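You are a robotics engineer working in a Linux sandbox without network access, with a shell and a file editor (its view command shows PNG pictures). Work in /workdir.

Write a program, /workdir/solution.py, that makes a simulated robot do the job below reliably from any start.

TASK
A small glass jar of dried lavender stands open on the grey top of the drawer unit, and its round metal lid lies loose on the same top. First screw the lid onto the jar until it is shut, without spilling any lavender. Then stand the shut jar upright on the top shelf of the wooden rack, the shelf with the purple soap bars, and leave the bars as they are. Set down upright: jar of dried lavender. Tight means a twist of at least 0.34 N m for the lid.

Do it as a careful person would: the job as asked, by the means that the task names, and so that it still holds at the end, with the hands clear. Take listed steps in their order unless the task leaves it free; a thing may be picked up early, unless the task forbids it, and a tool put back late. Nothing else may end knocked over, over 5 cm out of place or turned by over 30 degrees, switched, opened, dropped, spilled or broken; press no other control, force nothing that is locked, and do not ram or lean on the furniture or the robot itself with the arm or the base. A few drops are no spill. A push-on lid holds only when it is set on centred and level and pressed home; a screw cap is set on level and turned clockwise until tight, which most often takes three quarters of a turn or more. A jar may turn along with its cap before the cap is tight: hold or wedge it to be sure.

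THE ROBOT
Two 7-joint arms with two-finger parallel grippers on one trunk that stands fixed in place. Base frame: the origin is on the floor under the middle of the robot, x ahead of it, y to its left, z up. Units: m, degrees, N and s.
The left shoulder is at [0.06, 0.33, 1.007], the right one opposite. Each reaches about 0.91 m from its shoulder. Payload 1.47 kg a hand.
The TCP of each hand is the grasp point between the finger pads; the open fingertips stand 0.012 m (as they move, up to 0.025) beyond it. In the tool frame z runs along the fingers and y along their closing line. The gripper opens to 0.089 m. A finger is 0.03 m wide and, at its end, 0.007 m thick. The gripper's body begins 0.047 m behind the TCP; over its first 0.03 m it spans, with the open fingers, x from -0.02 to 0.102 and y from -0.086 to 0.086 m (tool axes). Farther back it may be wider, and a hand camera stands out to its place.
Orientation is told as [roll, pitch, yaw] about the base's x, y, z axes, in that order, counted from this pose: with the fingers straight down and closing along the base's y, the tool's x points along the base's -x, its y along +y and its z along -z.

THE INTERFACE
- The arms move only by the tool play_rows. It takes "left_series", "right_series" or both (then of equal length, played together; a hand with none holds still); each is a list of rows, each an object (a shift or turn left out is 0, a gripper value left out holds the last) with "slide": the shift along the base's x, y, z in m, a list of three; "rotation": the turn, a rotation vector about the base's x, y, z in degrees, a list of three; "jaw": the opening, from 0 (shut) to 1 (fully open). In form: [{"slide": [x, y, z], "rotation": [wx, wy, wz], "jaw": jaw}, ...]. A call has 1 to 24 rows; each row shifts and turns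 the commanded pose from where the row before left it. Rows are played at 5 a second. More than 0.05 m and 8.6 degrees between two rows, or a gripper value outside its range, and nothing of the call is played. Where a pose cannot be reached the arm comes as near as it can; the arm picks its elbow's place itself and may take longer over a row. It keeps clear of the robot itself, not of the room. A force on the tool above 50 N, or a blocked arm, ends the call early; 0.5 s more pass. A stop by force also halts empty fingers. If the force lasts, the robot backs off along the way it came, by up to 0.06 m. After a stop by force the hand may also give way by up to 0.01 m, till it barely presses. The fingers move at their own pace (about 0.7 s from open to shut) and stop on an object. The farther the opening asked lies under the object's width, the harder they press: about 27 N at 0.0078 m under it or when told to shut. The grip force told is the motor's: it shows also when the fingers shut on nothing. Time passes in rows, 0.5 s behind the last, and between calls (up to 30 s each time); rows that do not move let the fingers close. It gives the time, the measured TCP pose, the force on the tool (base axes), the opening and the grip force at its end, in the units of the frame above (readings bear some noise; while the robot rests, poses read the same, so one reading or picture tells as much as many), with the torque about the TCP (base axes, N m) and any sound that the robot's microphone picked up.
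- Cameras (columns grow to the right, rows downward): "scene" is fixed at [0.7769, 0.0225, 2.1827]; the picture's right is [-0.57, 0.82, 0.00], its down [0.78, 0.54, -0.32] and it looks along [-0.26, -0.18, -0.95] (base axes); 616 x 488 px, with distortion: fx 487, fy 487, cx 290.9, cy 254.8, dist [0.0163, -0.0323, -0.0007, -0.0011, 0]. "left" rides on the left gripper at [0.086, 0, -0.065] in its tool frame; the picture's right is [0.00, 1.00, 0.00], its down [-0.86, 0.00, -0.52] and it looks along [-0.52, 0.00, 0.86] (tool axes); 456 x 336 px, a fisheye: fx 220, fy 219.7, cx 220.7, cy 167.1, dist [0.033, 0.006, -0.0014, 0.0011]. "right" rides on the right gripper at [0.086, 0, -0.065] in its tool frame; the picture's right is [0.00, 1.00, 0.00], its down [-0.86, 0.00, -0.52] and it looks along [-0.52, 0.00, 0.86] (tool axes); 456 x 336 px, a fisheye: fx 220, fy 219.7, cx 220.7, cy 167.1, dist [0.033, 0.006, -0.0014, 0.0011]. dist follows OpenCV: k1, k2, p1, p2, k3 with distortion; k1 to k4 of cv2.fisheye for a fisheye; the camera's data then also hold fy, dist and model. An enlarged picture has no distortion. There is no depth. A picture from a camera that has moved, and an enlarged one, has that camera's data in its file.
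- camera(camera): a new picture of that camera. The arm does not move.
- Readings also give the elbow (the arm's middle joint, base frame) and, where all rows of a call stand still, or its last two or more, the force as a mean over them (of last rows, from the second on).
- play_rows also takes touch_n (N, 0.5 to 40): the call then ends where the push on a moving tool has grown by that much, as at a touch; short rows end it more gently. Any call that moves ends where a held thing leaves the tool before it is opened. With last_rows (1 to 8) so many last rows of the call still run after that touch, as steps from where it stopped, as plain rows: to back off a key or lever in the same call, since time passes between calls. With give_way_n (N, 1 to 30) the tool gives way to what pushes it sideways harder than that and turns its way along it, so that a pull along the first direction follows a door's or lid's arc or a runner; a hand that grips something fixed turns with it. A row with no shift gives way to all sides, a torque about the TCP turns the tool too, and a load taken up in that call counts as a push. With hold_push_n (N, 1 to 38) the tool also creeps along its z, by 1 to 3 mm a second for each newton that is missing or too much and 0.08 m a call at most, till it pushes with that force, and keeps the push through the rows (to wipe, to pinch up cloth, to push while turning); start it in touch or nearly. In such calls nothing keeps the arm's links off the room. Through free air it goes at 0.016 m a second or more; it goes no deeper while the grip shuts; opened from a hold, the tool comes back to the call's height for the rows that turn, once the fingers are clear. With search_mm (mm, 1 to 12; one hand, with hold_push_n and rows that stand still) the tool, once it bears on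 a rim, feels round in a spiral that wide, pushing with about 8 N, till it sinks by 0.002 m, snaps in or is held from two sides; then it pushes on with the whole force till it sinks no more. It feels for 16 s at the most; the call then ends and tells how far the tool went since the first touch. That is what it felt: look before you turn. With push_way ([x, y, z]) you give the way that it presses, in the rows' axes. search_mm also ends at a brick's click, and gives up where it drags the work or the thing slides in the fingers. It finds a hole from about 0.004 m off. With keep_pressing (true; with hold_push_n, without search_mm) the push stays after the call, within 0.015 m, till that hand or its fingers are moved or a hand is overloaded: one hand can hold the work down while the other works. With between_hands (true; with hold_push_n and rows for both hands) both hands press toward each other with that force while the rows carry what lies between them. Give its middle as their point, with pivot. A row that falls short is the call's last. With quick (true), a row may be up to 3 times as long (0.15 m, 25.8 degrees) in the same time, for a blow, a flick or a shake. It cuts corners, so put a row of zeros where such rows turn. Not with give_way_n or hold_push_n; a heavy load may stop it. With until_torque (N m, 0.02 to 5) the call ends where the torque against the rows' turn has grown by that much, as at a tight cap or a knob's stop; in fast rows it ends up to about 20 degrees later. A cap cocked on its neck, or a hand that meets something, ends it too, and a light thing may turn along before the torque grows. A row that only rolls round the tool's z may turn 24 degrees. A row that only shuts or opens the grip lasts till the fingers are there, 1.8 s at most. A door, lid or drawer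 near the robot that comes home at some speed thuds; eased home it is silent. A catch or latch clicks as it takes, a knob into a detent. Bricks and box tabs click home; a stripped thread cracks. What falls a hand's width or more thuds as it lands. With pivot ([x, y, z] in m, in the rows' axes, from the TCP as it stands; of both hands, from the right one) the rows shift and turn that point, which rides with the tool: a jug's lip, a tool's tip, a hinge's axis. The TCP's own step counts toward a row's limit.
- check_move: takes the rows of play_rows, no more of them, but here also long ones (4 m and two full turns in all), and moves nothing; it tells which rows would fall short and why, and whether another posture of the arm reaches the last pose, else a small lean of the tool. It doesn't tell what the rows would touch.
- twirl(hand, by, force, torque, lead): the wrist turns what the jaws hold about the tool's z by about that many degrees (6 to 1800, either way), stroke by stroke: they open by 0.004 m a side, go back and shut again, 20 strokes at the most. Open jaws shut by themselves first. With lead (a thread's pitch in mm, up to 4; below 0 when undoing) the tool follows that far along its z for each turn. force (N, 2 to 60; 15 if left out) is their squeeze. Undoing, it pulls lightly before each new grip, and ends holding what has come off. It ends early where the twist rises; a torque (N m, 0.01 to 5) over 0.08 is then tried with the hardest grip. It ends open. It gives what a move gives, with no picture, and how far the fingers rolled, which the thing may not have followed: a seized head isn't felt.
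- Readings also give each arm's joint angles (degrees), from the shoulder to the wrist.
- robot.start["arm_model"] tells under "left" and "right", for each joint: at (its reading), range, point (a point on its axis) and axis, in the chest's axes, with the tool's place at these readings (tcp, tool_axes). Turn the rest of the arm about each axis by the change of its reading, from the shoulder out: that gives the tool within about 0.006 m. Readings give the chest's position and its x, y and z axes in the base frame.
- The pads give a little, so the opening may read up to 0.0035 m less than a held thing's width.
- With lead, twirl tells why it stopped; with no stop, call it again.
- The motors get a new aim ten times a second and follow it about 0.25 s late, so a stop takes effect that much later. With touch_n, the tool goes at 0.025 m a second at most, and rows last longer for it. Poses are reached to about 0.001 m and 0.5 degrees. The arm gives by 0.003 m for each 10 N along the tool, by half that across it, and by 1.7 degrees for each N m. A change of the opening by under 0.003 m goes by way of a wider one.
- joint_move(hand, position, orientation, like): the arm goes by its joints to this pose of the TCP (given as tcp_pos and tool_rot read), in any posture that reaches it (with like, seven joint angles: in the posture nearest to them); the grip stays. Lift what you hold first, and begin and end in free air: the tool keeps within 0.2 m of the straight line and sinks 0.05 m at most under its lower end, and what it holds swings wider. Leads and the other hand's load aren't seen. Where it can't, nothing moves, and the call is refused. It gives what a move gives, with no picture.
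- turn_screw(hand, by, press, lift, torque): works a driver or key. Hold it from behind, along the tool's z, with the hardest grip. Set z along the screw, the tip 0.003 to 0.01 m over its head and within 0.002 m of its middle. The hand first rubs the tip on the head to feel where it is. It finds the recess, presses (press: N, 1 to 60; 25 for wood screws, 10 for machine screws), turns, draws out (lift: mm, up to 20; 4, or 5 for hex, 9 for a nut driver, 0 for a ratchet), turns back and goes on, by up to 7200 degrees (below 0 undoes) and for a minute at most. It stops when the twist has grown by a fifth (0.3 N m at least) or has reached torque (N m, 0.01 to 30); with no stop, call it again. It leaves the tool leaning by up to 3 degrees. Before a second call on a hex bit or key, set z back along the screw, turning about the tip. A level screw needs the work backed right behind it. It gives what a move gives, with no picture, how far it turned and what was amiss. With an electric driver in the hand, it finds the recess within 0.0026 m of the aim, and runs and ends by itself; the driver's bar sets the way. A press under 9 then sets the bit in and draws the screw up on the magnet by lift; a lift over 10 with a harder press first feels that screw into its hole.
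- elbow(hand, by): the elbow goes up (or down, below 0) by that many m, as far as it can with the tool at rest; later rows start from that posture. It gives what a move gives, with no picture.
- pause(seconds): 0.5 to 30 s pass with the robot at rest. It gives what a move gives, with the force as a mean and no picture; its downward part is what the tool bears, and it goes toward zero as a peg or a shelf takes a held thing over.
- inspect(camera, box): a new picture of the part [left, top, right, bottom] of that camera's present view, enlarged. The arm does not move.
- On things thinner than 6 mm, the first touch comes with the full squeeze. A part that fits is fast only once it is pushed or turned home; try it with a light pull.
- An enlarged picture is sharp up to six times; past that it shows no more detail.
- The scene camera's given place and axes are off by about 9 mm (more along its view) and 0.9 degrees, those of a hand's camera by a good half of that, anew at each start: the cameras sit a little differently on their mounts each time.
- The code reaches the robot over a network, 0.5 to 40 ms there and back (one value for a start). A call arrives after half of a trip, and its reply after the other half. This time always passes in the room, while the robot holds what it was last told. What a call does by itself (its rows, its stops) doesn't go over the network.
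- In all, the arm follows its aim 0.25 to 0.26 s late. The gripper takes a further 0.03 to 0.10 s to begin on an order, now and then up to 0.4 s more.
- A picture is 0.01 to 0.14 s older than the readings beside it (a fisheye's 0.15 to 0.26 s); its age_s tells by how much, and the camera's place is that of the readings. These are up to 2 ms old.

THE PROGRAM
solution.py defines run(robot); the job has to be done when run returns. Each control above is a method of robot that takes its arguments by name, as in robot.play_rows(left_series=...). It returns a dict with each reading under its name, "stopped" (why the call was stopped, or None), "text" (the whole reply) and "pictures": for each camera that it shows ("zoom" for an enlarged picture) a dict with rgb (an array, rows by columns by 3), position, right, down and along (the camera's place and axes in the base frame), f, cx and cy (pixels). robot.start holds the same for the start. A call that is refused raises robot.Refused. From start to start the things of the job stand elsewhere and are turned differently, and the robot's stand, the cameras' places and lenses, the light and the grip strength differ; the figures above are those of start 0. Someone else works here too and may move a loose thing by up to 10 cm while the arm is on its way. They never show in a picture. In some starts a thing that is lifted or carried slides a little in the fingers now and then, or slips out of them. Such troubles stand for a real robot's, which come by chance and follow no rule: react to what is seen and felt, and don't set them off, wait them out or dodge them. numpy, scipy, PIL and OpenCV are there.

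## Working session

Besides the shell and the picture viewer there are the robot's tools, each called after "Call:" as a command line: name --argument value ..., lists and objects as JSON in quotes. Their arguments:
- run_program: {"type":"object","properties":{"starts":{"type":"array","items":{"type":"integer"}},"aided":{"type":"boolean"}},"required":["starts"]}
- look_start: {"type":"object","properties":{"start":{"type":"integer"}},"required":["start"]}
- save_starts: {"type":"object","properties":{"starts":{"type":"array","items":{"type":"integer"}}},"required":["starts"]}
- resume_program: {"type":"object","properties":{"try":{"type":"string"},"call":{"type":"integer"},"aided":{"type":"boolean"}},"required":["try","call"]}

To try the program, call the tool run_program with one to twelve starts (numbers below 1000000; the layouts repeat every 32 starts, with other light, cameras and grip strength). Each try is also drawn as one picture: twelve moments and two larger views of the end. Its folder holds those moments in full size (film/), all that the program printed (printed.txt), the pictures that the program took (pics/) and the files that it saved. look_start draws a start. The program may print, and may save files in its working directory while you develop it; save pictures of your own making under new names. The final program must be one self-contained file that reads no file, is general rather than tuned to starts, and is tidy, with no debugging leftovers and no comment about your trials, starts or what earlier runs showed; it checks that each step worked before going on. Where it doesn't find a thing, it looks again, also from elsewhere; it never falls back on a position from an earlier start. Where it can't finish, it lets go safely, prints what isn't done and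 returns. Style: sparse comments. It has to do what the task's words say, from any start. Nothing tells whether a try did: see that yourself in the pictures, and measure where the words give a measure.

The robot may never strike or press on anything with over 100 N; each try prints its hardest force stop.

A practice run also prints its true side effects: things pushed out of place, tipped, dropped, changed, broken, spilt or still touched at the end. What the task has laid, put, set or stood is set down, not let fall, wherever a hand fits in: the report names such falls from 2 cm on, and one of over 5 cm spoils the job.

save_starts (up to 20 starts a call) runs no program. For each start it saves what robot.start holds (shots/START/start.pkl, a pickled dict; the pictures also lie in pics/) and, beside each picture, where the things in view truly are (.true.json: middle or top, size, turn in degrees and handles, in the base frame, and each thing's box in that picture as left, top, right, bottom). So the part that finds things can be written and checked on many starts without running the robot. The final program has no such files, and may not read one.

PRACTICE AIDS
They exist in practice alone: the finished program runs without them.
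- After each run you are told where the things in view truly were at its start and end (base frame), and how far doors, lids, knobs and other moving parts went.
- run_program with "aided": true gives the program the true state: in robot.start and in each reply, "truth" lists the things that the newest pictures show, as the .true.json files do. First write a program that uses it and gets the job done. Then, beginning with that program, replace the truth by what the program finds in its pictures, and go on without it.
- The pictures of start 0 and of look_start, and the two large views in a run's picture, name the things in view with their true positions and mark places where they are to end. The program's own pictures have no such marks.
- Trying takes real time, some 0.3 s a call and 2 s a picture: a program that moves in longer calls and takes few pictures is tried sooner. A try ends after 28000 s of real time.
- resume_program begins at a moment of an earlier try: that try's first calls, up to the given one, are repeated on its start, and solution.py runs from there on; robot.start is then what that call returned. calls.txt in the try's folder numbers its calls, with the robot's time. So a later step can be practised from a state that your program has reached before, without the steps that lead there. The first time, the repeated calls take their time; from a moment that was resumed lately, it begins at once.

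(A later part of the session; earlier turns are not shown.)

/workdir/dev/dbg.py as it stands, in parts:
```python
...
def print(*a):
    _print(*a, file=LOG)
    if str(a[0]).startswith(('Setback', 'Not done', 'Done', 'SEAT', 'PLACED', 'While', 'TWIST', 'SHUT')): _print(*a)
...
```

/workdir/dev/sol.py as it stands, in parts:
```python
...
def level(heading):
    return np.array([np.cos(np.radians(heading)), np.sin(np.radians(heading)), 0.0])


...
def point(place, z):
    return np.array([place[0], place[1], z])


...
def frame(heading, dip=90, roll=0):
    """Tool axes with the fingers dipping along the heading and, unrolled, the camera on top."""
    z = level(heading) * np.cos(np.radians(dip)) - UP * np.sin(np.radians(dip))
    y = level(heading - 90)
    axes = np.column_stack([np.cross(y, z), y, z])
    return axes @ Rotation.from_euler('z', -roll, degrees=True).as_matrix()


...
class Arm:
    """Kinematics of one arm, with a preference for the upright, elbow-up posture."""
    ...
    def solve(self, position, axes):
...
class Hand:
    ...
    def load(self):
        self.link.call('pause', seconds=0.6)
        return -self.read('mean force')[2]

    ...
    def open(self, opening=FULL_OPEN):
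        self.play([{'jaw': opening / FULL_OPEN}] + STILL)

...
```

Call:
resume_program --try "024_start216" --call 312 --aided true

```text
start 216: the program ran to its end; ended at 447 s after 14 calls; force stops 0; side effects: lavender jar/cap on the floor; lavender jar broken; spilled 8 ml or g; spilled 8 ml, and the words allow no drop; lavender jar was dropped, not set down; lavender jar/cap was dropped, not set down; picture: runs/026_start216/film.png
truly, at the start (base frame, m): jar of lavender middle [0.494, 0.139, 0.946], turned -156.0 degrees; top shelf of the curing rack top [0.69, -0.325, 1.25], turned -90.0 degrees; lavender soap bar middle [0.502, -0.36, 1.281], turned -95.0 degrees; lavender soap bar middle [0.573, -0.361, 1.281], turned -90.0 degrees; charcoal swirl soap bar middle [0.506, -0.358, 1.031], turned -91.0 degrees; charcoal swirl soap bar middle [0.5, -0.247, 1.031], turned -92.0 degrees; charcoal swirl soap bar middle [0.58, -0.36, 1.031], turned -85.0 degrees; charcoal swirl soap bar middle [0.572, -0.247, 1.031], turned -84.0 degrees; lavender soap bar middle [0.647, -0.254, 1.281], turned -95.0 degrees; round charcoal soap middle [0.524, 0.306, 0.912], turned -20.0 degrees; round charcoal soap middle [0.524, 0.39, 0.912], turned -90.0 degrees; charcoal swirl soap bar middle [0.649, -0.254, 1.031], turned -87.0 degrees; lavender soap bar middle [0.73, -0.36, 1.281], turned -90.0 degrees; lavender soap bar middle [0.726, -0.253, 1.281], turned -93.0 degrees; round charcoal soap middle [0.604, 0.298, 0.912], turned 120.0 degrees; round charcoal soap middle [0.604, 0.382, 0.912], turned 50.0 degrees
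truly, at the end (base frame, m): jar of lavender middle [7.489, -0.551, -59.976], turned -147.0 degrees; top shelf of the curing rack top [0.69, -0.325, 1.25], turned -90.0 degrees; round charcoal soap middle [0.524, 0.306, 0.912], turned -20.0 degrees; pen middle [0.504, -0.06, 0.905], turned -20.0 degrees; round charcoal soap middle [0.604, 0.298, 0.912], turned 120.0 degrees; round charcoal soap middle [0.524, 0.39, 0.912], turned -90.0 degrees; rubber stamp middle [0.654, -0.07, 0.939], turned -90.0 degrees; round charcoal soap middle [0.604, 0.382, 0.912], turned 50.0 degrees; top base unit drawer middle [0.637, 0.17, 0.779], slid to 0.0 (shut 0.0, open 0.475); pad of batch records middle [0.744, 0.3, 0.904], turned -90.0 degrees; charcoal swirl soap bar middle [0.5, -0.247, 1.031], turned -92.0 degrees; charcoal swirl soap bar middle [0.572, -0.247, 1.031], turned -84.0 degrees; ladle middle [0.51, 0.57, 0.944], turned 0.0 degrees; charcoal swirl soap bar middle [0.649, -0.254, 1.031], turned -87.0 degrees; ink pad middle [0.87, 0.03, 0.908], turned -90.0 degrees
truly, parts that move: top base unit drawer slides from 0 (shut) to 475 (open) mm: 0 at the start, 0 to 0 on the way, 0 at the end; second base unit drawer slides from 0 (shut) to 475 (open) mm: 0 at the start, 0 to 0 on the way, 0 at the end
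440.8 [0.4259, 0.1511, 1.0654] 0.0676 27.6 [-16.2, 13.5, -0.3] [-0.67, -0.75, -1.45] rel [0.0031, 0.0019, -0.0164] -158.0 1 None False
441.9 [0.4542, 0.127, 1.0652] 0.0 19.9 [3.9, -4.7, 0.5] [0.26, 0.3, 0.52] rel [-0.1622, 0.074, -0.3942] -67.0 151 None False
442.9 [0.4456, 0.1348, 1.0644] 0.0 21.9 [-0.7, 0.8, -1.0] [0.0, -0.02, -0.02] rel [7.0434, -0.6858, -61.0404] -147.0 58 None True
444.0 [0.4454, 0.1345, 1.0644] 0.0 21.6 [-0.6, -0.3, 0.7] [0.0, 0.02, 0.02] rel [7.0436, -0.6855, -61.0404] -147.0 58 None False
445.0 [0.4454, 0.1345, 1.0644] 0.0 22.4 [0.0, 0.3, 0.1] [0.01, -0.01, -0.02] rel [7.0436, -0.6855, -61.0404] -147.0 58 None False
446.1 [0.4454, 0.1345, 1.0644] 0.0 21.1 [-0.2, 0.1, 0.1] [0.0, 0.0, 0.01] rel [7.0436, -0.6855, -61.0404] -147.0 58 None False
447.1 [0.4454, 0.1345, 1.0644] 0.0 22.4 [-0.5, 0.1, 0.1] [0.0, 0.01, -0.03] rel [7.0436, -0.6855, -61.0404] -147.0 58 None False
```

```bash
cd /workdir/runs; grep -E '^(31[0-5]) ' 024_start216/log.txt | cut -c1-110; grep -E '^(24[89]|34[2-5]) ' 024_start197/log.txt | cut -c1-110;  grep -E '^(247|403|556) ' 024_start215/log.txt | cut -c1-110; cd /workdir; cat > solution.py <<'EOF'
def run(robot):
    for k in range(40):
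        r = robot.camera(camera='right') if k == 39 else robot.play_rows(right_series=[{}]) if k < 3 else None
        if r and 'right_tcp_pos' in r: print(r['t'], r['right_tcp_pos'], r['right_joint angles'], r['right_grip_width'], r['right_ft_force'], r['right_ft_torque'], r['stopped'])
EOF
```

```text
310 p r 434.8 [0.4445, 0.1347, 0.9638] [-0.5, 55.2, -129.8] [ 48  10   2 136  -1 -22   0] w 0.0888 0.1 [0.11, 
311 p r 436.3 [0.4445, 0.1351, 0.9638] [-0.4, 55.2, -129.6] [ 48  10   2 136  -1 -22   0] w 0.0675 27.7 [0.1, 
312 p r 439.8 [0.4524, 0.128, 1.0637] [-0.4, 55.1, -130.6] [ 46  -2   5 131   8  -5  -7] w 0.0675 27.9 [0.15, 
314 p l 442.3 [0.3604, 0.3283, 1.2111] [0.1, -0.3, 179.8] [-38 -30  23 101  12 108 -15] w 0.0819 0.0 [-0.05, -
315 p r 444.0 [0.4428, 0.1368, 1.0656] [0.1, 55.5, -129.3] [ 44  -2   7 131   2  -5  -1] w 0.0886 0.1 [-0.18, 
248 p r 361.8 [0.6488, 0.2278, 0.9645] [-0.3, 55.2, -136.9] [44 44  0 82  1 -1  0] w 0.0654 28.1 [0.1, 0.1, -0
249 p r 365.1 [0.6488, 0.2282, 1.0588] [0.0, 55.2, -136.7] [44 38 -1 76  0 11  0] w 0.0 22.0 [-0.3, 0.5, 1.2] 
342 p r 490.0 [0.6513, 0.217, 0.9644] [-0.6, 55.2, -138.0] [43 43  0 84  2 -2 -1] w 0.0669 27.6 [-0.1, -0.25, 
343 p r 493.5 [0.6509, 0.2176, 1.0642] [-0.6, 55.2, -138.0] [44 36 -1 78  2 11  0] w 0.0669 28.2 [-0.06, 0.01,
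345 j r 494.5 [0.6564, 0.1763, 1.126] [0.2, 55.3, -139.7] [42 29 -2 80  1 16 -1] w 0.0564 0.1 [0.4, 0.4, 0.4] 
247 p r 342.6 [0.4529, 0.1687, 1.065] [0.0, 55.1, -128.2] [ 49   4   2 124  -1  -4   1] w 0.0568 26.9 [0.21, 0
403 p r 536.2 [0.4574, 0.1759, 1.0491] [0.0, 55.4, -128.1] [ 52   7   0 124   1  -6  -1] w 0.0004 21.9 [0.5, -
556 p r 725.6 [0.4549, 0.1756, 1.0456] [0.0, 55.1, -127.8] [ 50   7   2 124   2  -6  -2] w 0.0001 22.7 [-0.4, 
```

Call:
resume_program --try "024_start216" --call 312 --aided true

```text
start 216: the program ran to its end; ended at 443 s after 4 calls; force stops 0; side effects: lavender jar/cap on the floor; lavender jar broken; spilled 8 ml or g; spilled 8 ml, and the words allow no drop; lavender jar was dropped, not set down; lavender jar/cap was dropped, not set down; picture: runs/027_start216/film.png
truly, at the start (base frame, m): jar of lavender middle [0.494, 0.139, 0.946], turned -156.0 degrees; top shelf of the curing rack top [0.69, -0.325, 1.25], turned -90.0 degrees; lavender soap bar middle [0.502, -0.36, 1.281], turned -95.0 degrees; lavender soap bar middle [0.573, -0.361, 1.281], turned -90.0 degrees; charcoal swirl soap bar middle [0.506, -0.358, 1.031], turned -91.0 degrees; charcoal swirl soap bar middle [0.5, -0.247, 1.031], turned -92.0 degrees; charcoal swirl soap bar middle [0.58, -0.36, 1.031], turned -85.0 degrees; charcoal swirl soap bar middle [0.572, -0.247, 1.031], turned -84.0 degrees; lavender soap bar middle [0.647, -0.254, 1.281], turned -95.0 degrees; round charcoal soap middle [0.524, 0.306, 0.912], turned -20.0 degrees; round charcoal soap middle [0.524, 0.39, 0.912], turned -90.0 degrees; charcoal swirl soap bar middle [0.649, -0.254, 1.031], turned -87.0 degrees; lavender soap bar middle [0.73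, -0.36, 1.281], turned -90.0 degrees; lavender soap bar middle [0.726, -0.253, 1.281], turned -93.0 degrees; round charcoal soap middle [0.604, 0.298, 0.912], turned 120.0 degrees; round charcoal soap middle [0.604, 0.382, 0.912], turned 50.0 degrees
truly, at the end (base frame, m): jar of lavender middle [7.489, -0.551, -59.976], turned -147.0 degrees; top shelf of the curing rack top [0.69, -0.325, 1.25], turned -90.0 degrees; round charcoal soap middle [0.524, 0.306, 0.912], turned -20.0 degrees; pen middle [0.504, -0.06, 0.905], turned -20.0 degrees; round charcoal soap middle [0.604, 0.298, 0.912], turned 120.0 degrees; round charcoal soap middle [0.524, 0.39, 0.912], turned -90.0 degrees; rubber stamp middle [0.654, -0.07, 0.939], turned -90.0 degrees; round charcoal soap middle [0.604, 0.382, 0.912], turned 50.0 degrees; top base unit drawer middle [0.637, 0.17, 0.779], slid to 0.0 (shut 0.0, open 0.475); pad of batch records middle [0.744, 0.3, 0.904], turned -90.0 degrees; charcoal swirl soap bar middle [0.5, -0.247, 1.031], turned -92.0 degrees; charcoal swirl soap bar middle [0.572, -0.247, 1.031], turned -84.0 degrees; ladle middle [0.51, 0.57, 0.944], turned 0.0 degrees; charcoal swirl soap bar middle [0.649, -0.254, 1.031], turned -87.0 degrees
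truly, parts that move: top base unit drawer slides from 0 (shut) to 475 (open) mm: 0 at the start, 0 to 0 on the way, 0 at the end
440.5 [0.4316, 0.1464, 1.065] [47.6, -1.5, 5.7, 130.9, 8.9, -4.5, -7.9] 0.0676 [-10.9, 9.5, -0.6] [-0.46, -0.52, -1.0] None
441.9 [0.4522, 0.1292, 1.0643] [45.0, -1.6, 5.3, 131.1, 5.1, -4.8, -4.5] 0.0001 [3.9, -2.5, -0.5] [0.12, 0.17, 0.36] None
442.6 [0.4449, 0.1356, 1.066] [45.4, -1.6, 5.8, 131.0, 5.2, -4.6, -4.6] 0.0001 [-1.0, 0.4, 1.0] [-0.04, -0.07, -0.09] stopped in row 1 (right hand): the held thing left the tool; the commanded pose is now the measured one
```

```bash
cd /workdir; cat > solution.py <<'EOF'
import numpy as np
def run(robot):
    last = [None]
    def show(r0):
        r = robot.camera(camera='right')
        p = r0['right_tcp_pos']
        for t in r.get('truth') or []:
            if t['name'].startswith('jar'):
                rel = np.array(t['centre']) - p
                if last[0] is None or abs(rel - last[0]).max() > 0.0015 or r0['stopped']:
                    print(r0['t'], p, r0['right_grip_width'], r0['right_ft_force'], r0['right_ft_torque'], 'rel', rel.round(4), t['yaw'], t['tilt'], r0['stopped'], 'thud' in r0['text'])
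                    last[0] = rel
    h = np.radians(42)
    a = np.array([np.cos(h), np.sin(h), 0]); s = np.array([np.sin(h), -np.cos(h), 0])
    robot.play_rows(right_series=[{'slide': (a * 0.002 + [0, 0, -0.003]).tolist(), 'rotation': (s * 4).tolist()}] * 5 + [{}, {}])
    show(robot.play_rows(right_series=[{'jaw': 0}, {}, {}]))
    show(robot.play_rows(right_series=[{'slide': [0, 0, 0.1 / 13]}] * 13 + [{}, {}]))
    for k in range(20):
        r = robot.play_rows(right_series=[{'slide': [0.0, -0.003, 0.004]}] * 3)
        show(r)
        if r['stopped']: break
    print(r['t'], r['right_tcp_pos'])
EOF
cd dev; cat > sg.py <<'EOF'
import pickle
from sol import *
st=pickle.load(open('../shots/0/start.pkl','rb')); arm=Arm(st,'right'); sh=arm.points[0]
for dip in (35,20):
    print('dip',dip,' r=',np.arange(0.5,0.84,0.04).round(2))
    for z in (1.36,1.28,1.2,1.14,1.08,1.02,0.964):
        row=[]
        for r in np.arange(0.5,0.84,0.04):
            q=arm.solve(point(sh+r*level(45),z),frame(45,dip)); row.append('   --  ' if q is None else '%3d,%3d'%(q[1],q[5]))
        print(z,'\t',' | '.join(row))
EOF
python sg.py
```

```text
dip 35  r= [0.5  0.54 0.58 0.62 0.66 0.7  0.74 0.78 0.82]
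1.36 	 -23, 46 | -15, 45 |  -8, 44 |   0, 45 |   8, 47 |  20, 52 |    --   |    --   |    --  
1.28 	 -27, 33 | -20, 31 | -12, 31 |  -4, 31 |   3, 32 |  11, 34 |  21, 38 |  36, 46 |    --  
1.2 	 -29, 20 | -21, 19 | -13, 18 |  -5, 18 |   2, 19 |  10, 21 |  18, 24 |  28, 28 |  41, 36
1.14 	 -27, 10 | -19,  8 | -11,  8 |  -3,  8 |   3,  9 |  11, 11 |  19, 14 |  27, 18 |  38, 24
1.08 	 -23,  0 | -15, -1 |  -7, -2 |   0, -1 |   7,  0 |  14,  2 |  21,  5 |  29,  9 |  39, 15
1.02 	 -16,-13 |  -8,-13 |  -1,-12 |   5,-11 |  12, -9 |  19, -6 |  26, -2 |  33,  1 |  41,  7
0.964 	  -6,-25 |   0,-24 |   6,-22 |  12,-20 |  18,-17 |  24,-13 |  31, -9 |  38, -5 |  46,  0
dip 20  r= [0.5  0.54 0.58 0.62 0.66 0.7  0.74 0.78 0.82]
1.36 	 -29, 21 | -21, 19 | -14, 18 |  -6, 18 |   1, 19 |   9, 21 |  19, 25 |  33, 32 |    --  
1.28 	 -31,  8 | -23,  6 | -15,  5 |  -8,  5 |   0,  6 |   7,  7 |  16, 10 |  25, 14 |  38, 21
1.2 	 -30, -4 | -21, -6 | -13, -7 |  -5, -7 |   1, -6 |   9, -5 |  17, -2 |  25,  1 |  34,  6
1.14 	 -25,-16 | -17,-17 |  -9,-18 |  -1,-17 |   5,-16 |  12,-14 |  19,-11 |  27, -7 |  36, -2
1.08 	 -17,-29 |  -9,-29 |  -2,-29 |   4,-27 |  11,-25 |  17,-23 |  24,-19 |  31,-15 |  39,-10
1.02 	  -6,-43 |   0,-42 |   6,-40 |  12,-37 |  18,-34 |  24,-31 |  30,-27 |  37,-22 |  44,-17
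0.964 	   6,-56 |  11,-53 |  16,-50 |  21,-46 |  26,-42 |  31,-38 |  37,-34 |  43,-28 |  50,-23
```

Call:
resume_program --try "024_start197" --call 341 --aided true

```text
start 197: the program ran to its end; ended at 501 s after 13 calls; force stops 0; side effects: lavender jar was dropped, not set down; jar of lavender was let fall 12 cm into its place; picture: runs/028_start197/film.png
truly, at the start (base frame, m): jar of lavender middle [0.626, 0.233, 0.946], turned -91.0 degrees; top shelf of the curing rack top [0.89, -0.325, 1.25], turned -90.0 degrees; lavender soap bar middle [0.702, -0.36, 1.281], turned -95.0 degrees; charcoal swirl soap bar middle [0.706, -0.358, 1.031], turned -91.0 degrees; charcoal swirl soap bar middle [0.7, -0.247, 1.031], turned -92.0 degrees
truly, at the end (base frame, m): jar of lavender middle [0.647, 0.192, 0.946], turned -79.0 degrees; top shelf of the curing rack top [0.89, -0.325, 1.25], turned -90.0 degrees; lid middle [0.647, 0.192, 0.989], turned 103.0 degrees; round charcoal soap middle [0.69, 0.34, 0.912], turned -20.0 degrees; round charcoal soap middle [0.77, 0.332, 0.912], turned 120.0 degrees; pen middle [0.67, -0.026, 0.905], turned -20.0 degrees; round charcoal soap middle [0.69, 0.424, 0.912], turned -90.0 degrees; round charcoal soap middle [0.77, 0.416, 0.912], turned 50.0 degrees; rubber stamp middle [0.82, -0.036, 0.939], turned -90.0 degrees; pad of batch records middle [0.91, 0.334, 0.904], turned -90.0 degrees; top base unit drawer middle [0.837, 0.17, 0.779], slid to 0.0 (shut 0.0, open 0.475); ladle middle [0.71, 0.57, 0.944], turned 0.0 degrees; charcoal swirl soap bar middle [0.7, -0.247, 1.031], turned -92.0 degrees; paper bag middle [1.08, 0.32, 1.045]
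truly, parts that move: top base unit drawer slides from 0 (shut) to 475 (open) mm: 0 at the start, 0 to 0 on the way, 0 at the end; second base unit drawer slides from 0 (shut) to 475 (open) mm: 0 at the start, 0 to 0 on the way, 0 at the end
491.7 [0.658, 0.2231, 0.9492] 0.0666 [-0.8, -0.4, 0.2] [-0.03, -0.03, 0.03] rel [-0.004  -0.0041 -0.0032] -98.0 0 None False
500.6 [0.6588, 0.1875, 1.0975] 0.0 [-0.3, 0.2, 0.1] [-0.01, 0.04, 0.02] rel [-0.0118  0.0045 -0.1515] -79.0 0 stopped in row 3 (right hand): the held thing left the tool; the commanded pose is now the measured one False
500.6 [0.6588, 0.1875, 1.0975]
```

```bash
cd /workdir/dev; grep -n -i -B3 -A1 'stopped' ../runs/024_start215/log.txt | grep -v 'asked' | grep -B3 -A1 -E '> .*(N|force)' | cut -c1-200 | tail -8; for s in 215 197; do echo == $s; grep -E 'spot cap|fit cap|T jar|Setback' ../runs/024_start$s/log.txt | awk '/held thing|good hold/{f=1} f' | uniq | cut -c1-90 | tail -42 | head -24; done
```

```text
558-461 p l 607.3 [0.6594, 0.1211, 1.1704] [-0.3, 29.9, 160.5] [-102  -26  102   82   34   63  -19] w 0.0884 0.1 [0.31, -0.07, 0.08] [-0.03, 0.02, 0.01]
559-   spot cap [ 0.382 -0.116] 0.09
560-463 p l 611.0 [0.3791, -0.0397, 1.1389] [10.8, 20.0, 131.4] [-28 -27  55 107  40  76 -29] w 0.0884 0.1 [44.29, 28.32, 6.99] [0.1, 0.02, 0.05]
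561:   > stopped in row 15 (right hand): the force on the tool passed its limit at 55 N (the readings are from after the stop) (hand on the other arm); the commanded pose is now the measured one
562-Setback: the cap was not found.
== 215
   spot cap [0.528 0.464] 0.038
   spot cap [0.42  0.454] 0.039
   spot cap [0.27  0.402] 0.115
   spot cap [0.184 0.374] 0.202
   spot cap [ 0.382 -0.116] 0.09
Setback: the cap was not found.
   spot cap [0.72  0.344] 0.064
   spot cap [0.708 0.334] 0.04
   spot cap [0.656 0.472] 0.045
   spot cap [0.696 0.378] 0.041
   spot cap [0.656 0.49 ] 0.051
   spot cap [0.532 0.58 ] 0.043
   spot cap [0.72  0.344] 0.063
   spot cap [0.708 0.334] 0.039
   spot cap [0.71  0.332] 0.039
   fit cap [0.71  0.332] [0.7119 0.3355] 0.0288 0.63
      T jar [0.456, 0.179, 0.946] yaw 37.0 tilt 0 [0.9, 0.993]
   spot cap [0.72  0.344] 0.063
Setback: the left hand has no good hold of the jar.
   spot cap [0.72  0.344] 0.063
   spot cap [0.708 0.334] 0.043
   spot cap [0.654 0.466] 0.043
   spot cap [0.534 0.57 ] 0.046
   spot cap [0.444 0.684] 0.044
== 197
      T jar [0.652, 0.219, 0.946] yaw -98.0 tilt 0 [0.9, 0.993]
      T jar [0.653, 0.219, 1.047] yaw -98.0 tilt 0 [1.001, 1.094]
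Setback: INJECTED lifted.
   spot cap [0.654 0.216] 0.079
   spot cap [0.654 0.22 ] 0.062
   spot cap [0.654 0.22 ] 0.069
   fit cap [0.654 0.22 ] [0.6529 0.2193] 0.0287 0.89
      T jar [0.653, 0.219, 0.946] yaw -98.0 tilt 0 [0.9, 0.993]
   spot cap [0.654 0.218] 0.079
   spot cap [0.6529 0.2193] 0.069
   fit cap [0.6529 0.2193] [0.6537 0.2189] 0.029 0.9
      T jar [0.653, 0.219, 0.946] yaw -98.0 tilt 0 [0.9, 0.993]
      T jar [0.653, 0.22, 1.046] yaw -98.0 tilt 0 [1.0, 1.093]
Setback: the right hand has no good hold of the jar.
   spot cap [0.93  0.332] 0.057
   spot cap [0.89  0.314] 0.042
   spot cap [0.886 0.31 ] 0.039
   fit cap [0.886 0.31 ] [0.884  0.3109] 0.0284 0.67
      T jar [0.674, 0.154, 0.946] yaw -84.0 tilt 0 [0.9, 0.993]
   spot cap [0.93  0.332] 0.055
Setback: the jar is out of reach.
   spot cap [0.93  0.332] 0.055
   spot cap [0.894 0.316] 0.039
   spot cap [0.888 0.31 ] 0.04
```

```bash
cd /workdir/dev; ls; wc -l sol.py; sed -n 1,330p sol.py
```

```text
dbg.py
kin.py
lib0.py
lib1.py
mk.sh
mont.py
rect.py
sc0.png
sc1.png
sc2.png
sc3.png
sc4.png
sc5.png
sg.py
sm.py
sol.py
sol_v1.py
sol_v2.py
summ.py
t.png
t2.png
tf.py
tk.py
tl.py
tr.py
ts.py
tv.py
vh.py
vis.py
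vl.py
vs.py
vw.py
967 sol.py
"""Screw the lid onto the lavender jar, then stand the jar on the rack's top shelf.

The left hand measures, fetches and turns; the right hand holds the jar and shelves it.
"""
from contextlib import suppress

import cv2
import numpy as np
from scipy import ndimage
from scipy.spatial.transform import Rotation

TABLE_Z, SHELF_Z, BAR_H = 0.90, 1.25, 0.06
JAR_R, JAR_H = 0.034, 0.093
LID_R, LID_H = 0.029, 0.015
SHUT_H = 0.097
JAR_WEIGHT = 1.7
FULL_OPEN, FINGERTIP = 0.089, 0.022
TRAVEL_Z = TABLE_Z + 0.14
TWIST_AIM, TWIST_ENOUGH = 0.47, 0.39
CARRY_DIP, CARRY_H = 35, 0.064
SIDE_ROLL = 110  # keeps a held lid over the top while the camera is over the jar
ATTEMPTS = 10
UP = np.array([0.0, 0.0, 1.0])
TOOL_ZERO = np.diag([-1.0, 1.0, -1.0])
STILL = [{}, {}]

# 'cap' is the lid once it sits on the jar.
RADIUS = {'jar': JAR_R, 'lid': LID_R}
TOP_Z = {'jar': TABLE_Z + JAR_H, 'lid': TABLE_Z + LID_H, 'cap': TABLE_Z + SHUT_H}
OUTLINE_R = {'jar': 0.0228, 'lid': 0.0286, 'cap': 0.0286}
OUTLINE_SPREAD = {'jar': 0.0008, 'lid': 0.0032, 'cap': 0.002}
VIEW_RANGE = {'jar': 0.12, 'lid': 0.19, 'cap': 0.19}
OPENING = {'jar': FULL_OPEN, 'lid': 0.079}


class Setback(Exception):
    """A step did not turn out as planned."""


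# Geometry

def level(heading):
    return np.array([np.cos(np.radians(heading)), np.sin(np.radians(heading)), 0.0])


def bearing(vector):
    return float(np.degrees(np.arctan2(vector[1], vector[0])))


def point(place, z):
    return np.array([place[0], place[1], z])


def apart(a, b):
    return float(np.hypot(a[0] - b[0], a[1] - b[1]))


def frame(heading, dip=90, roll=0):
    """Tool axes with the fingers dipping along the heading and, unrolled, the camera on top."""
    z = level(heading) * np.cos(np.radians(dip)) - UP * np.sin(np.radians(dip))
    y = level(heading - 90)
    axes = np.column_stack([np.cross(y, z), y, z])
    return axes @ Rotation.from_euler('z', -roll, degrees=True).as_matrix()


def track(corners, count=12):
    return np.vstack([np.linspace(a, b, count) for a, b in zip(corners, corners[1:])])


class Arm:
    """Kinematics of one arm, with a preference for the upright, elbow-up posture."""

    def __init__(self, start, side):
        model = start['arm_model'][side]
        origin, chest = np.array(start['chest position']), np.array(start['chest axes']).T
        self.zero, self.limits = np.radians(model['at']), np.radians(model['range'])
        self.points = np.array(model['point']) @ chest.T + origin
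        self.axes = np.array(model['axis']) @ chest.T
        self.axes /= np.linalg.norm(self.axes, axis=1, keepdims=True)
        self.tcp = chest @ model['tcp'] + origin
        self.tool = chest @ Rotation.from_matrix(np.array(model['tool_axes']).T).as_matrix()

    def forward(self, angles):
        turns = Rotation.from_rotvec(self.axes * (angles - self.zero)[:, None]).as_matrix()
        turn, shift, points, axes = np.eye(3), np.zeros(3), [], []
        for joint, axis, own in zip(self.points, self.axes, turns):
            points.append(turn @ joint + shift)
            axes.append(turn @ axis)
            turn = turn @ own
            shift = points[-1] - turn @ joint
        return turn @ self.tcp + shift, turn @ self.tool, np.array(points), np.array(axes)

    def solve(self, position, axes):
        out = position - self.points[0]
        angles = np.array([np.arctan2(out[1], out[0]) * self.axes[0, 2], 0.2, 0, 1.5, 0,
                           np.arcsin(np.clip(-axes[2, 2], -1, 1)) - 0.2, 0])
        for count in range(60):
            tcp, tool, points, joints = self.forward(angles)
            error = np.r_[position - tcp, 0.3 * Rotation.from_matrix(axes @ tool.T).as_rotvec()]
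            if count > 30 and np.linalg.norm(error) < 2e-4:
                return np.degrees(angles)
            jacobian = np.vstack([np.cross(joints, tcp - points).T, 0.3 * joints.T])
            pull = np.array([0, 0, 1e-4, 0, 2.5e-5, 0, 0]) * (count < 30)
            step = np.linalg.solve(jacobian.T @ jacobian + np.diag(pull + 3e-5),
                                   jacobian.T @ error - pull * angles)
            angles = angles + step * min(1, 0.4 / max(abs(step).max(), 1e-9))
            angles = np.clip(angles, self.limits[:, 0] + 0.05, self.limits[:, 1] - 0.05)
        return None


# Vision

def project(cam, points):
    rel = np.atleast_2d(points) - cam['position']
    x, y, z = (rel @ np.asarray(cam[k]) for k in ('right', 'down', 'along'))
    if cam.get('model') == 'fisheye':
        r = np.maximum(np.hypot(x, y), 1e-9)
        angle = np.arctan2(r, z)
        scale = angle * np.polyval([*cam['dist'][::-1], 1], angle ** 2) / r
        a, b = x * scale, y * scale
    else:
        a, b = x / np.maximum(z, 1e-3), y / np.maximum(z, 1e-3)
        if cam.get('model'):
            k1, k2, p1, p2, k3 = cam['dist']
            r2 = np.minimum(a * a + b * b, 1.5)
            gain = np.polyval([k3, k2, k1, 1], r2)
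            a, b = (a * gain + 2 * p1 * a * b + p2 * (r2 + 2 * a * a),
                    b * gain + p1 * (r2 + 2 * b * b) + 2 * p2 * a * b)
    return np.column_stack([cam['cx'] + cam['f'] * a, cam['cy'] + cam.get('fy', cam['f']) * b])


def shifted(cam, shift):
    return {**cam, 'position': cam['position'] + shift}


class Plan:
    """A picture redrawn on a level plane: rows run along x, columns along y."""

    def __init__(self, cam, centre, half, z, cell):
        self.cell = cell
        self.origin = np.asarray(centre[:2], float) - half
        steps = np.arange(0, 2 * half + cell / 2, cell)
        self.x, self.y = np.meshgrid(self.origin[0] + steps, self.origin[1] + steps, indexing='ij')
        points = np.column_stack([self.x.ravel(), self.y.ravel(), np.full(self.x.size, z)])
        u, v = project(cam, points).astype(np.float32).T.reshape(2, *self.x.shape)
        rows, columns = cam['rgb'].shape[:2]
        self.seen = (u > 1) & (v > 1) & (u < columns - 2) & (v < rows - 2)
        rgb = cv2.remap(np.asarray(cam['rgb'], np.float32), u, v, cv2.INTER_LINEAR,
                        borderMode=cv2.BORDER_REPLICATE)
        self.rgb = rgb  #DBG
        log = np.log(rgb + 12)
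        self.light = log.mean(axis=2)
        self.red = log[..., 0] - log[..., 1]
        self.blue = log[..., 2] - log[..., 1]

    def balance(self, where):
        where = where & self.seen
        if where.any():
            for channel in (self.light, self.red, self.blue):
                channel -= np.median(channel[where])

    def best(self, score):
        return self.origin + self.cell * np.array(np.unravel_index(score.argmax(), score.shape))

    def away(self, place):
        return np.hypot(self.x - place[0], self.y - place[1])

    def at(self, layer, points):
        index = np.moveaxis((np.asarray(points)[..., :2] - self.origin) / self.cell, -1, 0)
        return ndimage.map_coordinates(layer, index, order=1, mode='nearest')

    def room(self, mask):
        return ndimage.distance_transform_edt(~mask) * self.cell

    def mean_over(self, layer, radius):
        size = 2 * int(round(radius / self.cell)) + 1
        disc = cv2.getStructuringElement(cv2.MORPH_ELLIPSE, (size, size)).astype(np.float32)
        return cv2.filter2D(layer.astype(np.float32), -1, disc / disc.sum())

    def slopes(self, layer, blur):
        return [ndimage.gaussian_filter(layer, blur / self.cell, order) for order in ((1, 0), (0, 1))]


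def table_plan(cam, z, near=None):
    if near is None:
        plan = Plan(cam, (0.72, 0.16), 0.40, z, 0.002)
        plan.balance(plan.away((0.70, 0.08)) < 0.13)
    else:
        plan = Plan(cam, near, 0.16, z, 0.002)
        plan.balance((plan.away(near) < 0.11) & (plan.x > near[0] - 0.02))
    plan.seen &= plan.y > -0.15
    return plan


def disc_score(plan, layers, signed):
    """How well each cell is ringed by the outline of a plain disc of the lid's size."""
    slopes = [plan.slopes(layer, 0.0015) for layer in layers]
    rays = []
    for heading in range(0, 360, 15):
        c, s, _ = level(heading)
        falls = [(-(c * x + s * y) if signed else abs(c * x + s * y)) - 1.5 * abs(c * y - s * x) for x, y in slopes]
        shift = np.rint(-np.array([c, s]) * LID_R / plan.cell).astype(int)
        rays.append(np.roll(ndimage.maximum_filter(np.max(falls, axis=0), 3), shift, (0, 1)))
    variance = plan.mean_over(plan.light ** 2, 0.02) - plan.mean_over(plan.light, 0.02) ** 2
    return np.sort(rays, axis=0)[2:12].mean(axis=0) * (variance < 0.12 ** 2) * plan.seen


def spot_lid(cam, kind, near=None):
    """The middle of a pale disc on the grey top, or None."""
    plan = table_plan(cam, TOP_Z[kind], near)
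    grey = (plan.mean_over(plan.light, 0.02) > -0.6) & (plan.mean_over(plan.blue, 0.02) < 0.05)
    if kind == 'lid':
        score = disc_score(plan, [plan.light], signed=True) * grey
    else:
        score = disc_score(plan, [plan.light, 2 * plan.blue], signed=False) * grey
    dbg('   spot', kind, plan.best(score), round(score.max(), 3))  #DBG
    SPOTS.append((kind, cam, near, TRUTH[0]))  #DBG
    return plan.best(score) if score.max() > 0.03 else None


def shows_jar_on_shelf(cam, place):
    """Whether a lid lies level near the place, at the height of a standing jar."""
    plan = Plan(cam, place, 0.09, SHELF_Z + SHUT_H, 0.002)
    score = disc_score(plan, [plan.light, plan.blue], signed=False) * (plan.away(place) < 0.05)
    dbg('   on shelf', plan.best(score), round(score.max(), 3))  #DBG
    return score.max() > 0.03


def spot_jar(cam, near=None):
    """The middle of a patch of dark violet, or None."""
    plan = table_plan(cam, TABLE_Z + JAR_H / 2, near)
    red, blue = (ndimage.gaussian_filter(c, 1.0) for c in (plan.red, plan.blue))
    violet = (blue > 0.13) & (red > -0.05 * blue) & (red < blue) & (plan.light < -0.25) & plan.seen
    score = plan.mean_over(violet, 0.02)
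    dbg('   spot_jar', plan.best(score), round(score.max(), 3))  #DBG
    if score.max() < 0.25:
        return None
    patch = violet & (plan.away(plan.best(score)) < 0.04)
    return np.array([plan.x[patch].mean(), plan.y[patch].mean()])


def spot(kind, cam, near=None):
    return spot_jar(cam, near) if kind == 'jar' else spot_lid(cam, kind, near)


def fit_circle(kind, cam, guess):
    """Middle, radius and strength of the lid's outline or of the inner edge of the jar's rim."""
    plan = Plan(cam, guess, 0.043, TOP_Z[kind], 0.00025)
    rays = np.array([level(heading)[:2] for heading in range(0, 360, 5)])
    radii = np.arange(0.012, 0.042, 0.0001)
    middle, radius = np.array(guess[:2]), OUTLINE_R[kind]
    for span, spread, step in ((0.005, OUTLINE_SPREAD[kind], 0.0004), (0.0006, 0.0005, 0.0001)):
        ring = middle + radii[:, None, None] * rays
        light, blue = (ndimage.gaussian_filter(plan.at(layer, ring), (4, 0.5), (1, 0), mode='nearest') * 4
                       for layer in (plan.light, plan.blue))
        if kind == 'lid':
            edge = np.tanh(-light / 0.06)
        elif kind == 'cap':
            edge = np.tanh(np.maximum(abs(light) / 0.06, blue / 0.015))
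        else:
            edge = 0.4 * np.tanh(abs(light) / 0.03) + 0.6 * np.tanh(-blue / 0.02)
        trials = np.stack(np.meshgrid(*[np.arange(-s, s + step / 2, step) for s in (span, span, spread)]), -1)
        trials = trials.reshape(-1, 3)
        along = trials[:, :2] @ rays.T
        reach = along + np.sqrt((radius + trials[:, 2:]) ** 2 + along ** 2
                                - (trials[:, :2] ** 2).sum(axis=1, keepdims=True))
        score = edge[np.rint((reach - radii[0]) / 0.0001).astype(int), np.arange(len(rays))].mean(axis=1)
        middle, radius = middle + trials[score.argmax(), :2], radius + trials[score.argmax(), 2]
    return middle, radius, score.max()


class Table:
    """The bare part of the grey top and its front edge, from the scene camera."""

    def __init__(self, cam, places):
        self.plan = plan = table_plan(cam, TABLE_Z)
        slope = np.linalg.norm([plan.slopes(layer, 0.003)
                                for layer in (plan.light, 1.5 * plan.red, 1.5 * plan.blue)], axis=(0, 1))
        smooth = ndimage.binary_opening((slope < 0.028) & plan.seen & (plan.light > -0.6), iterations=5)
        labels, _ = ndimage.label(smooth)
        middle = labels[(plan.away((0.70, 0.08)) < 0.13) & smooth]
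        if not middle.size:
            raise Setback('the grey top is not in view')
        bare = labels == np.bincount(middle).argmax()
        columns = bare.any(axis=0) & (abs(plan.y[0] - 0.1) < 0.15)
        self.edge = np.quantile(plan.x[bare.argmax(axis=0)[columns], 0], 0.3) - 0.01
        bare |= (plan.x < self.edge + 0.025) & plan.seen
        for kind, place in places.items():
            lean = (place - cam['position'][:2]) * (TOP_Z[kind] - TABLE_Z) / (cam['position'][2] - TOP_Z[kind])
            for share in (0, 0.5, 1):
                bare |= plan.away(place + share * lean) < RADIUS[kind] + 0.02
        self.clear = plan.room(~bare)
        self.places = places

    def room(self, points, kind):
        """Distance from each point to the nearest thing other than the one being handled."""
        points = np.asarray(points)[..., :2]
        room = self.plan.at(self.clear, points)
        for other in self.places.keys() - {kind}:
            room = np.minimum(room, np.linalg.norm(points - self.places[other], axis=-1) - RADIUS[other] - 0.005)
        return room


def spot_on_shelf(cam):
    """A place on the wood among the soap bars that is well clear of each of them, or None."""
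    plan = Plan(cam, (0.76, -0.32), 0.42, SHELF_Z + BAR_H / 2, 0.003)
    blue = plan.mean_over(plan.blue, 0.006)
    tint = np.quantile(blue[abs(plan.y + 0.32) < 0.16], 0.2)
    wood = ndimage.binary_closing((blue < tint + 0.2) & plan.seen, iterations=3)
    inside = plan.room(plan.room(wood) > 0.035) > 0.035
    labels, _ = ndimage.label(ndimage.binary_opening(inside & ~wood & (blue > tint + 0.3), iterations=3))
    bars = (labels > 0) & (np.bincount(labels.ravel())[labels] * plan.cell ** 2 > 0.0014)
    if not bars.any():
        return None
    x, y = plan.x[bars], plan.y[bars]
    among = (plan.x > x.min()) & (plan.x < x.max()) & (plan.y > y.min()) & (plan.y < y.max())
    score = np.minimum(plan.room(bars), 0.077) - 0.03 * plan.away((x.mean(), y.mean()))
    score[~among | (plan.room(~wood) < JAR_R + 0.02)] = 0
    return plan.best(score) if score.max() > 0.055 else None


# Motion

class Link:
    """The robot and its newest readings."""

    def __init__(self, robot):
        self.robot, self.state = robot, dict(robot.start)

    def call(self, control, **arguments):
```

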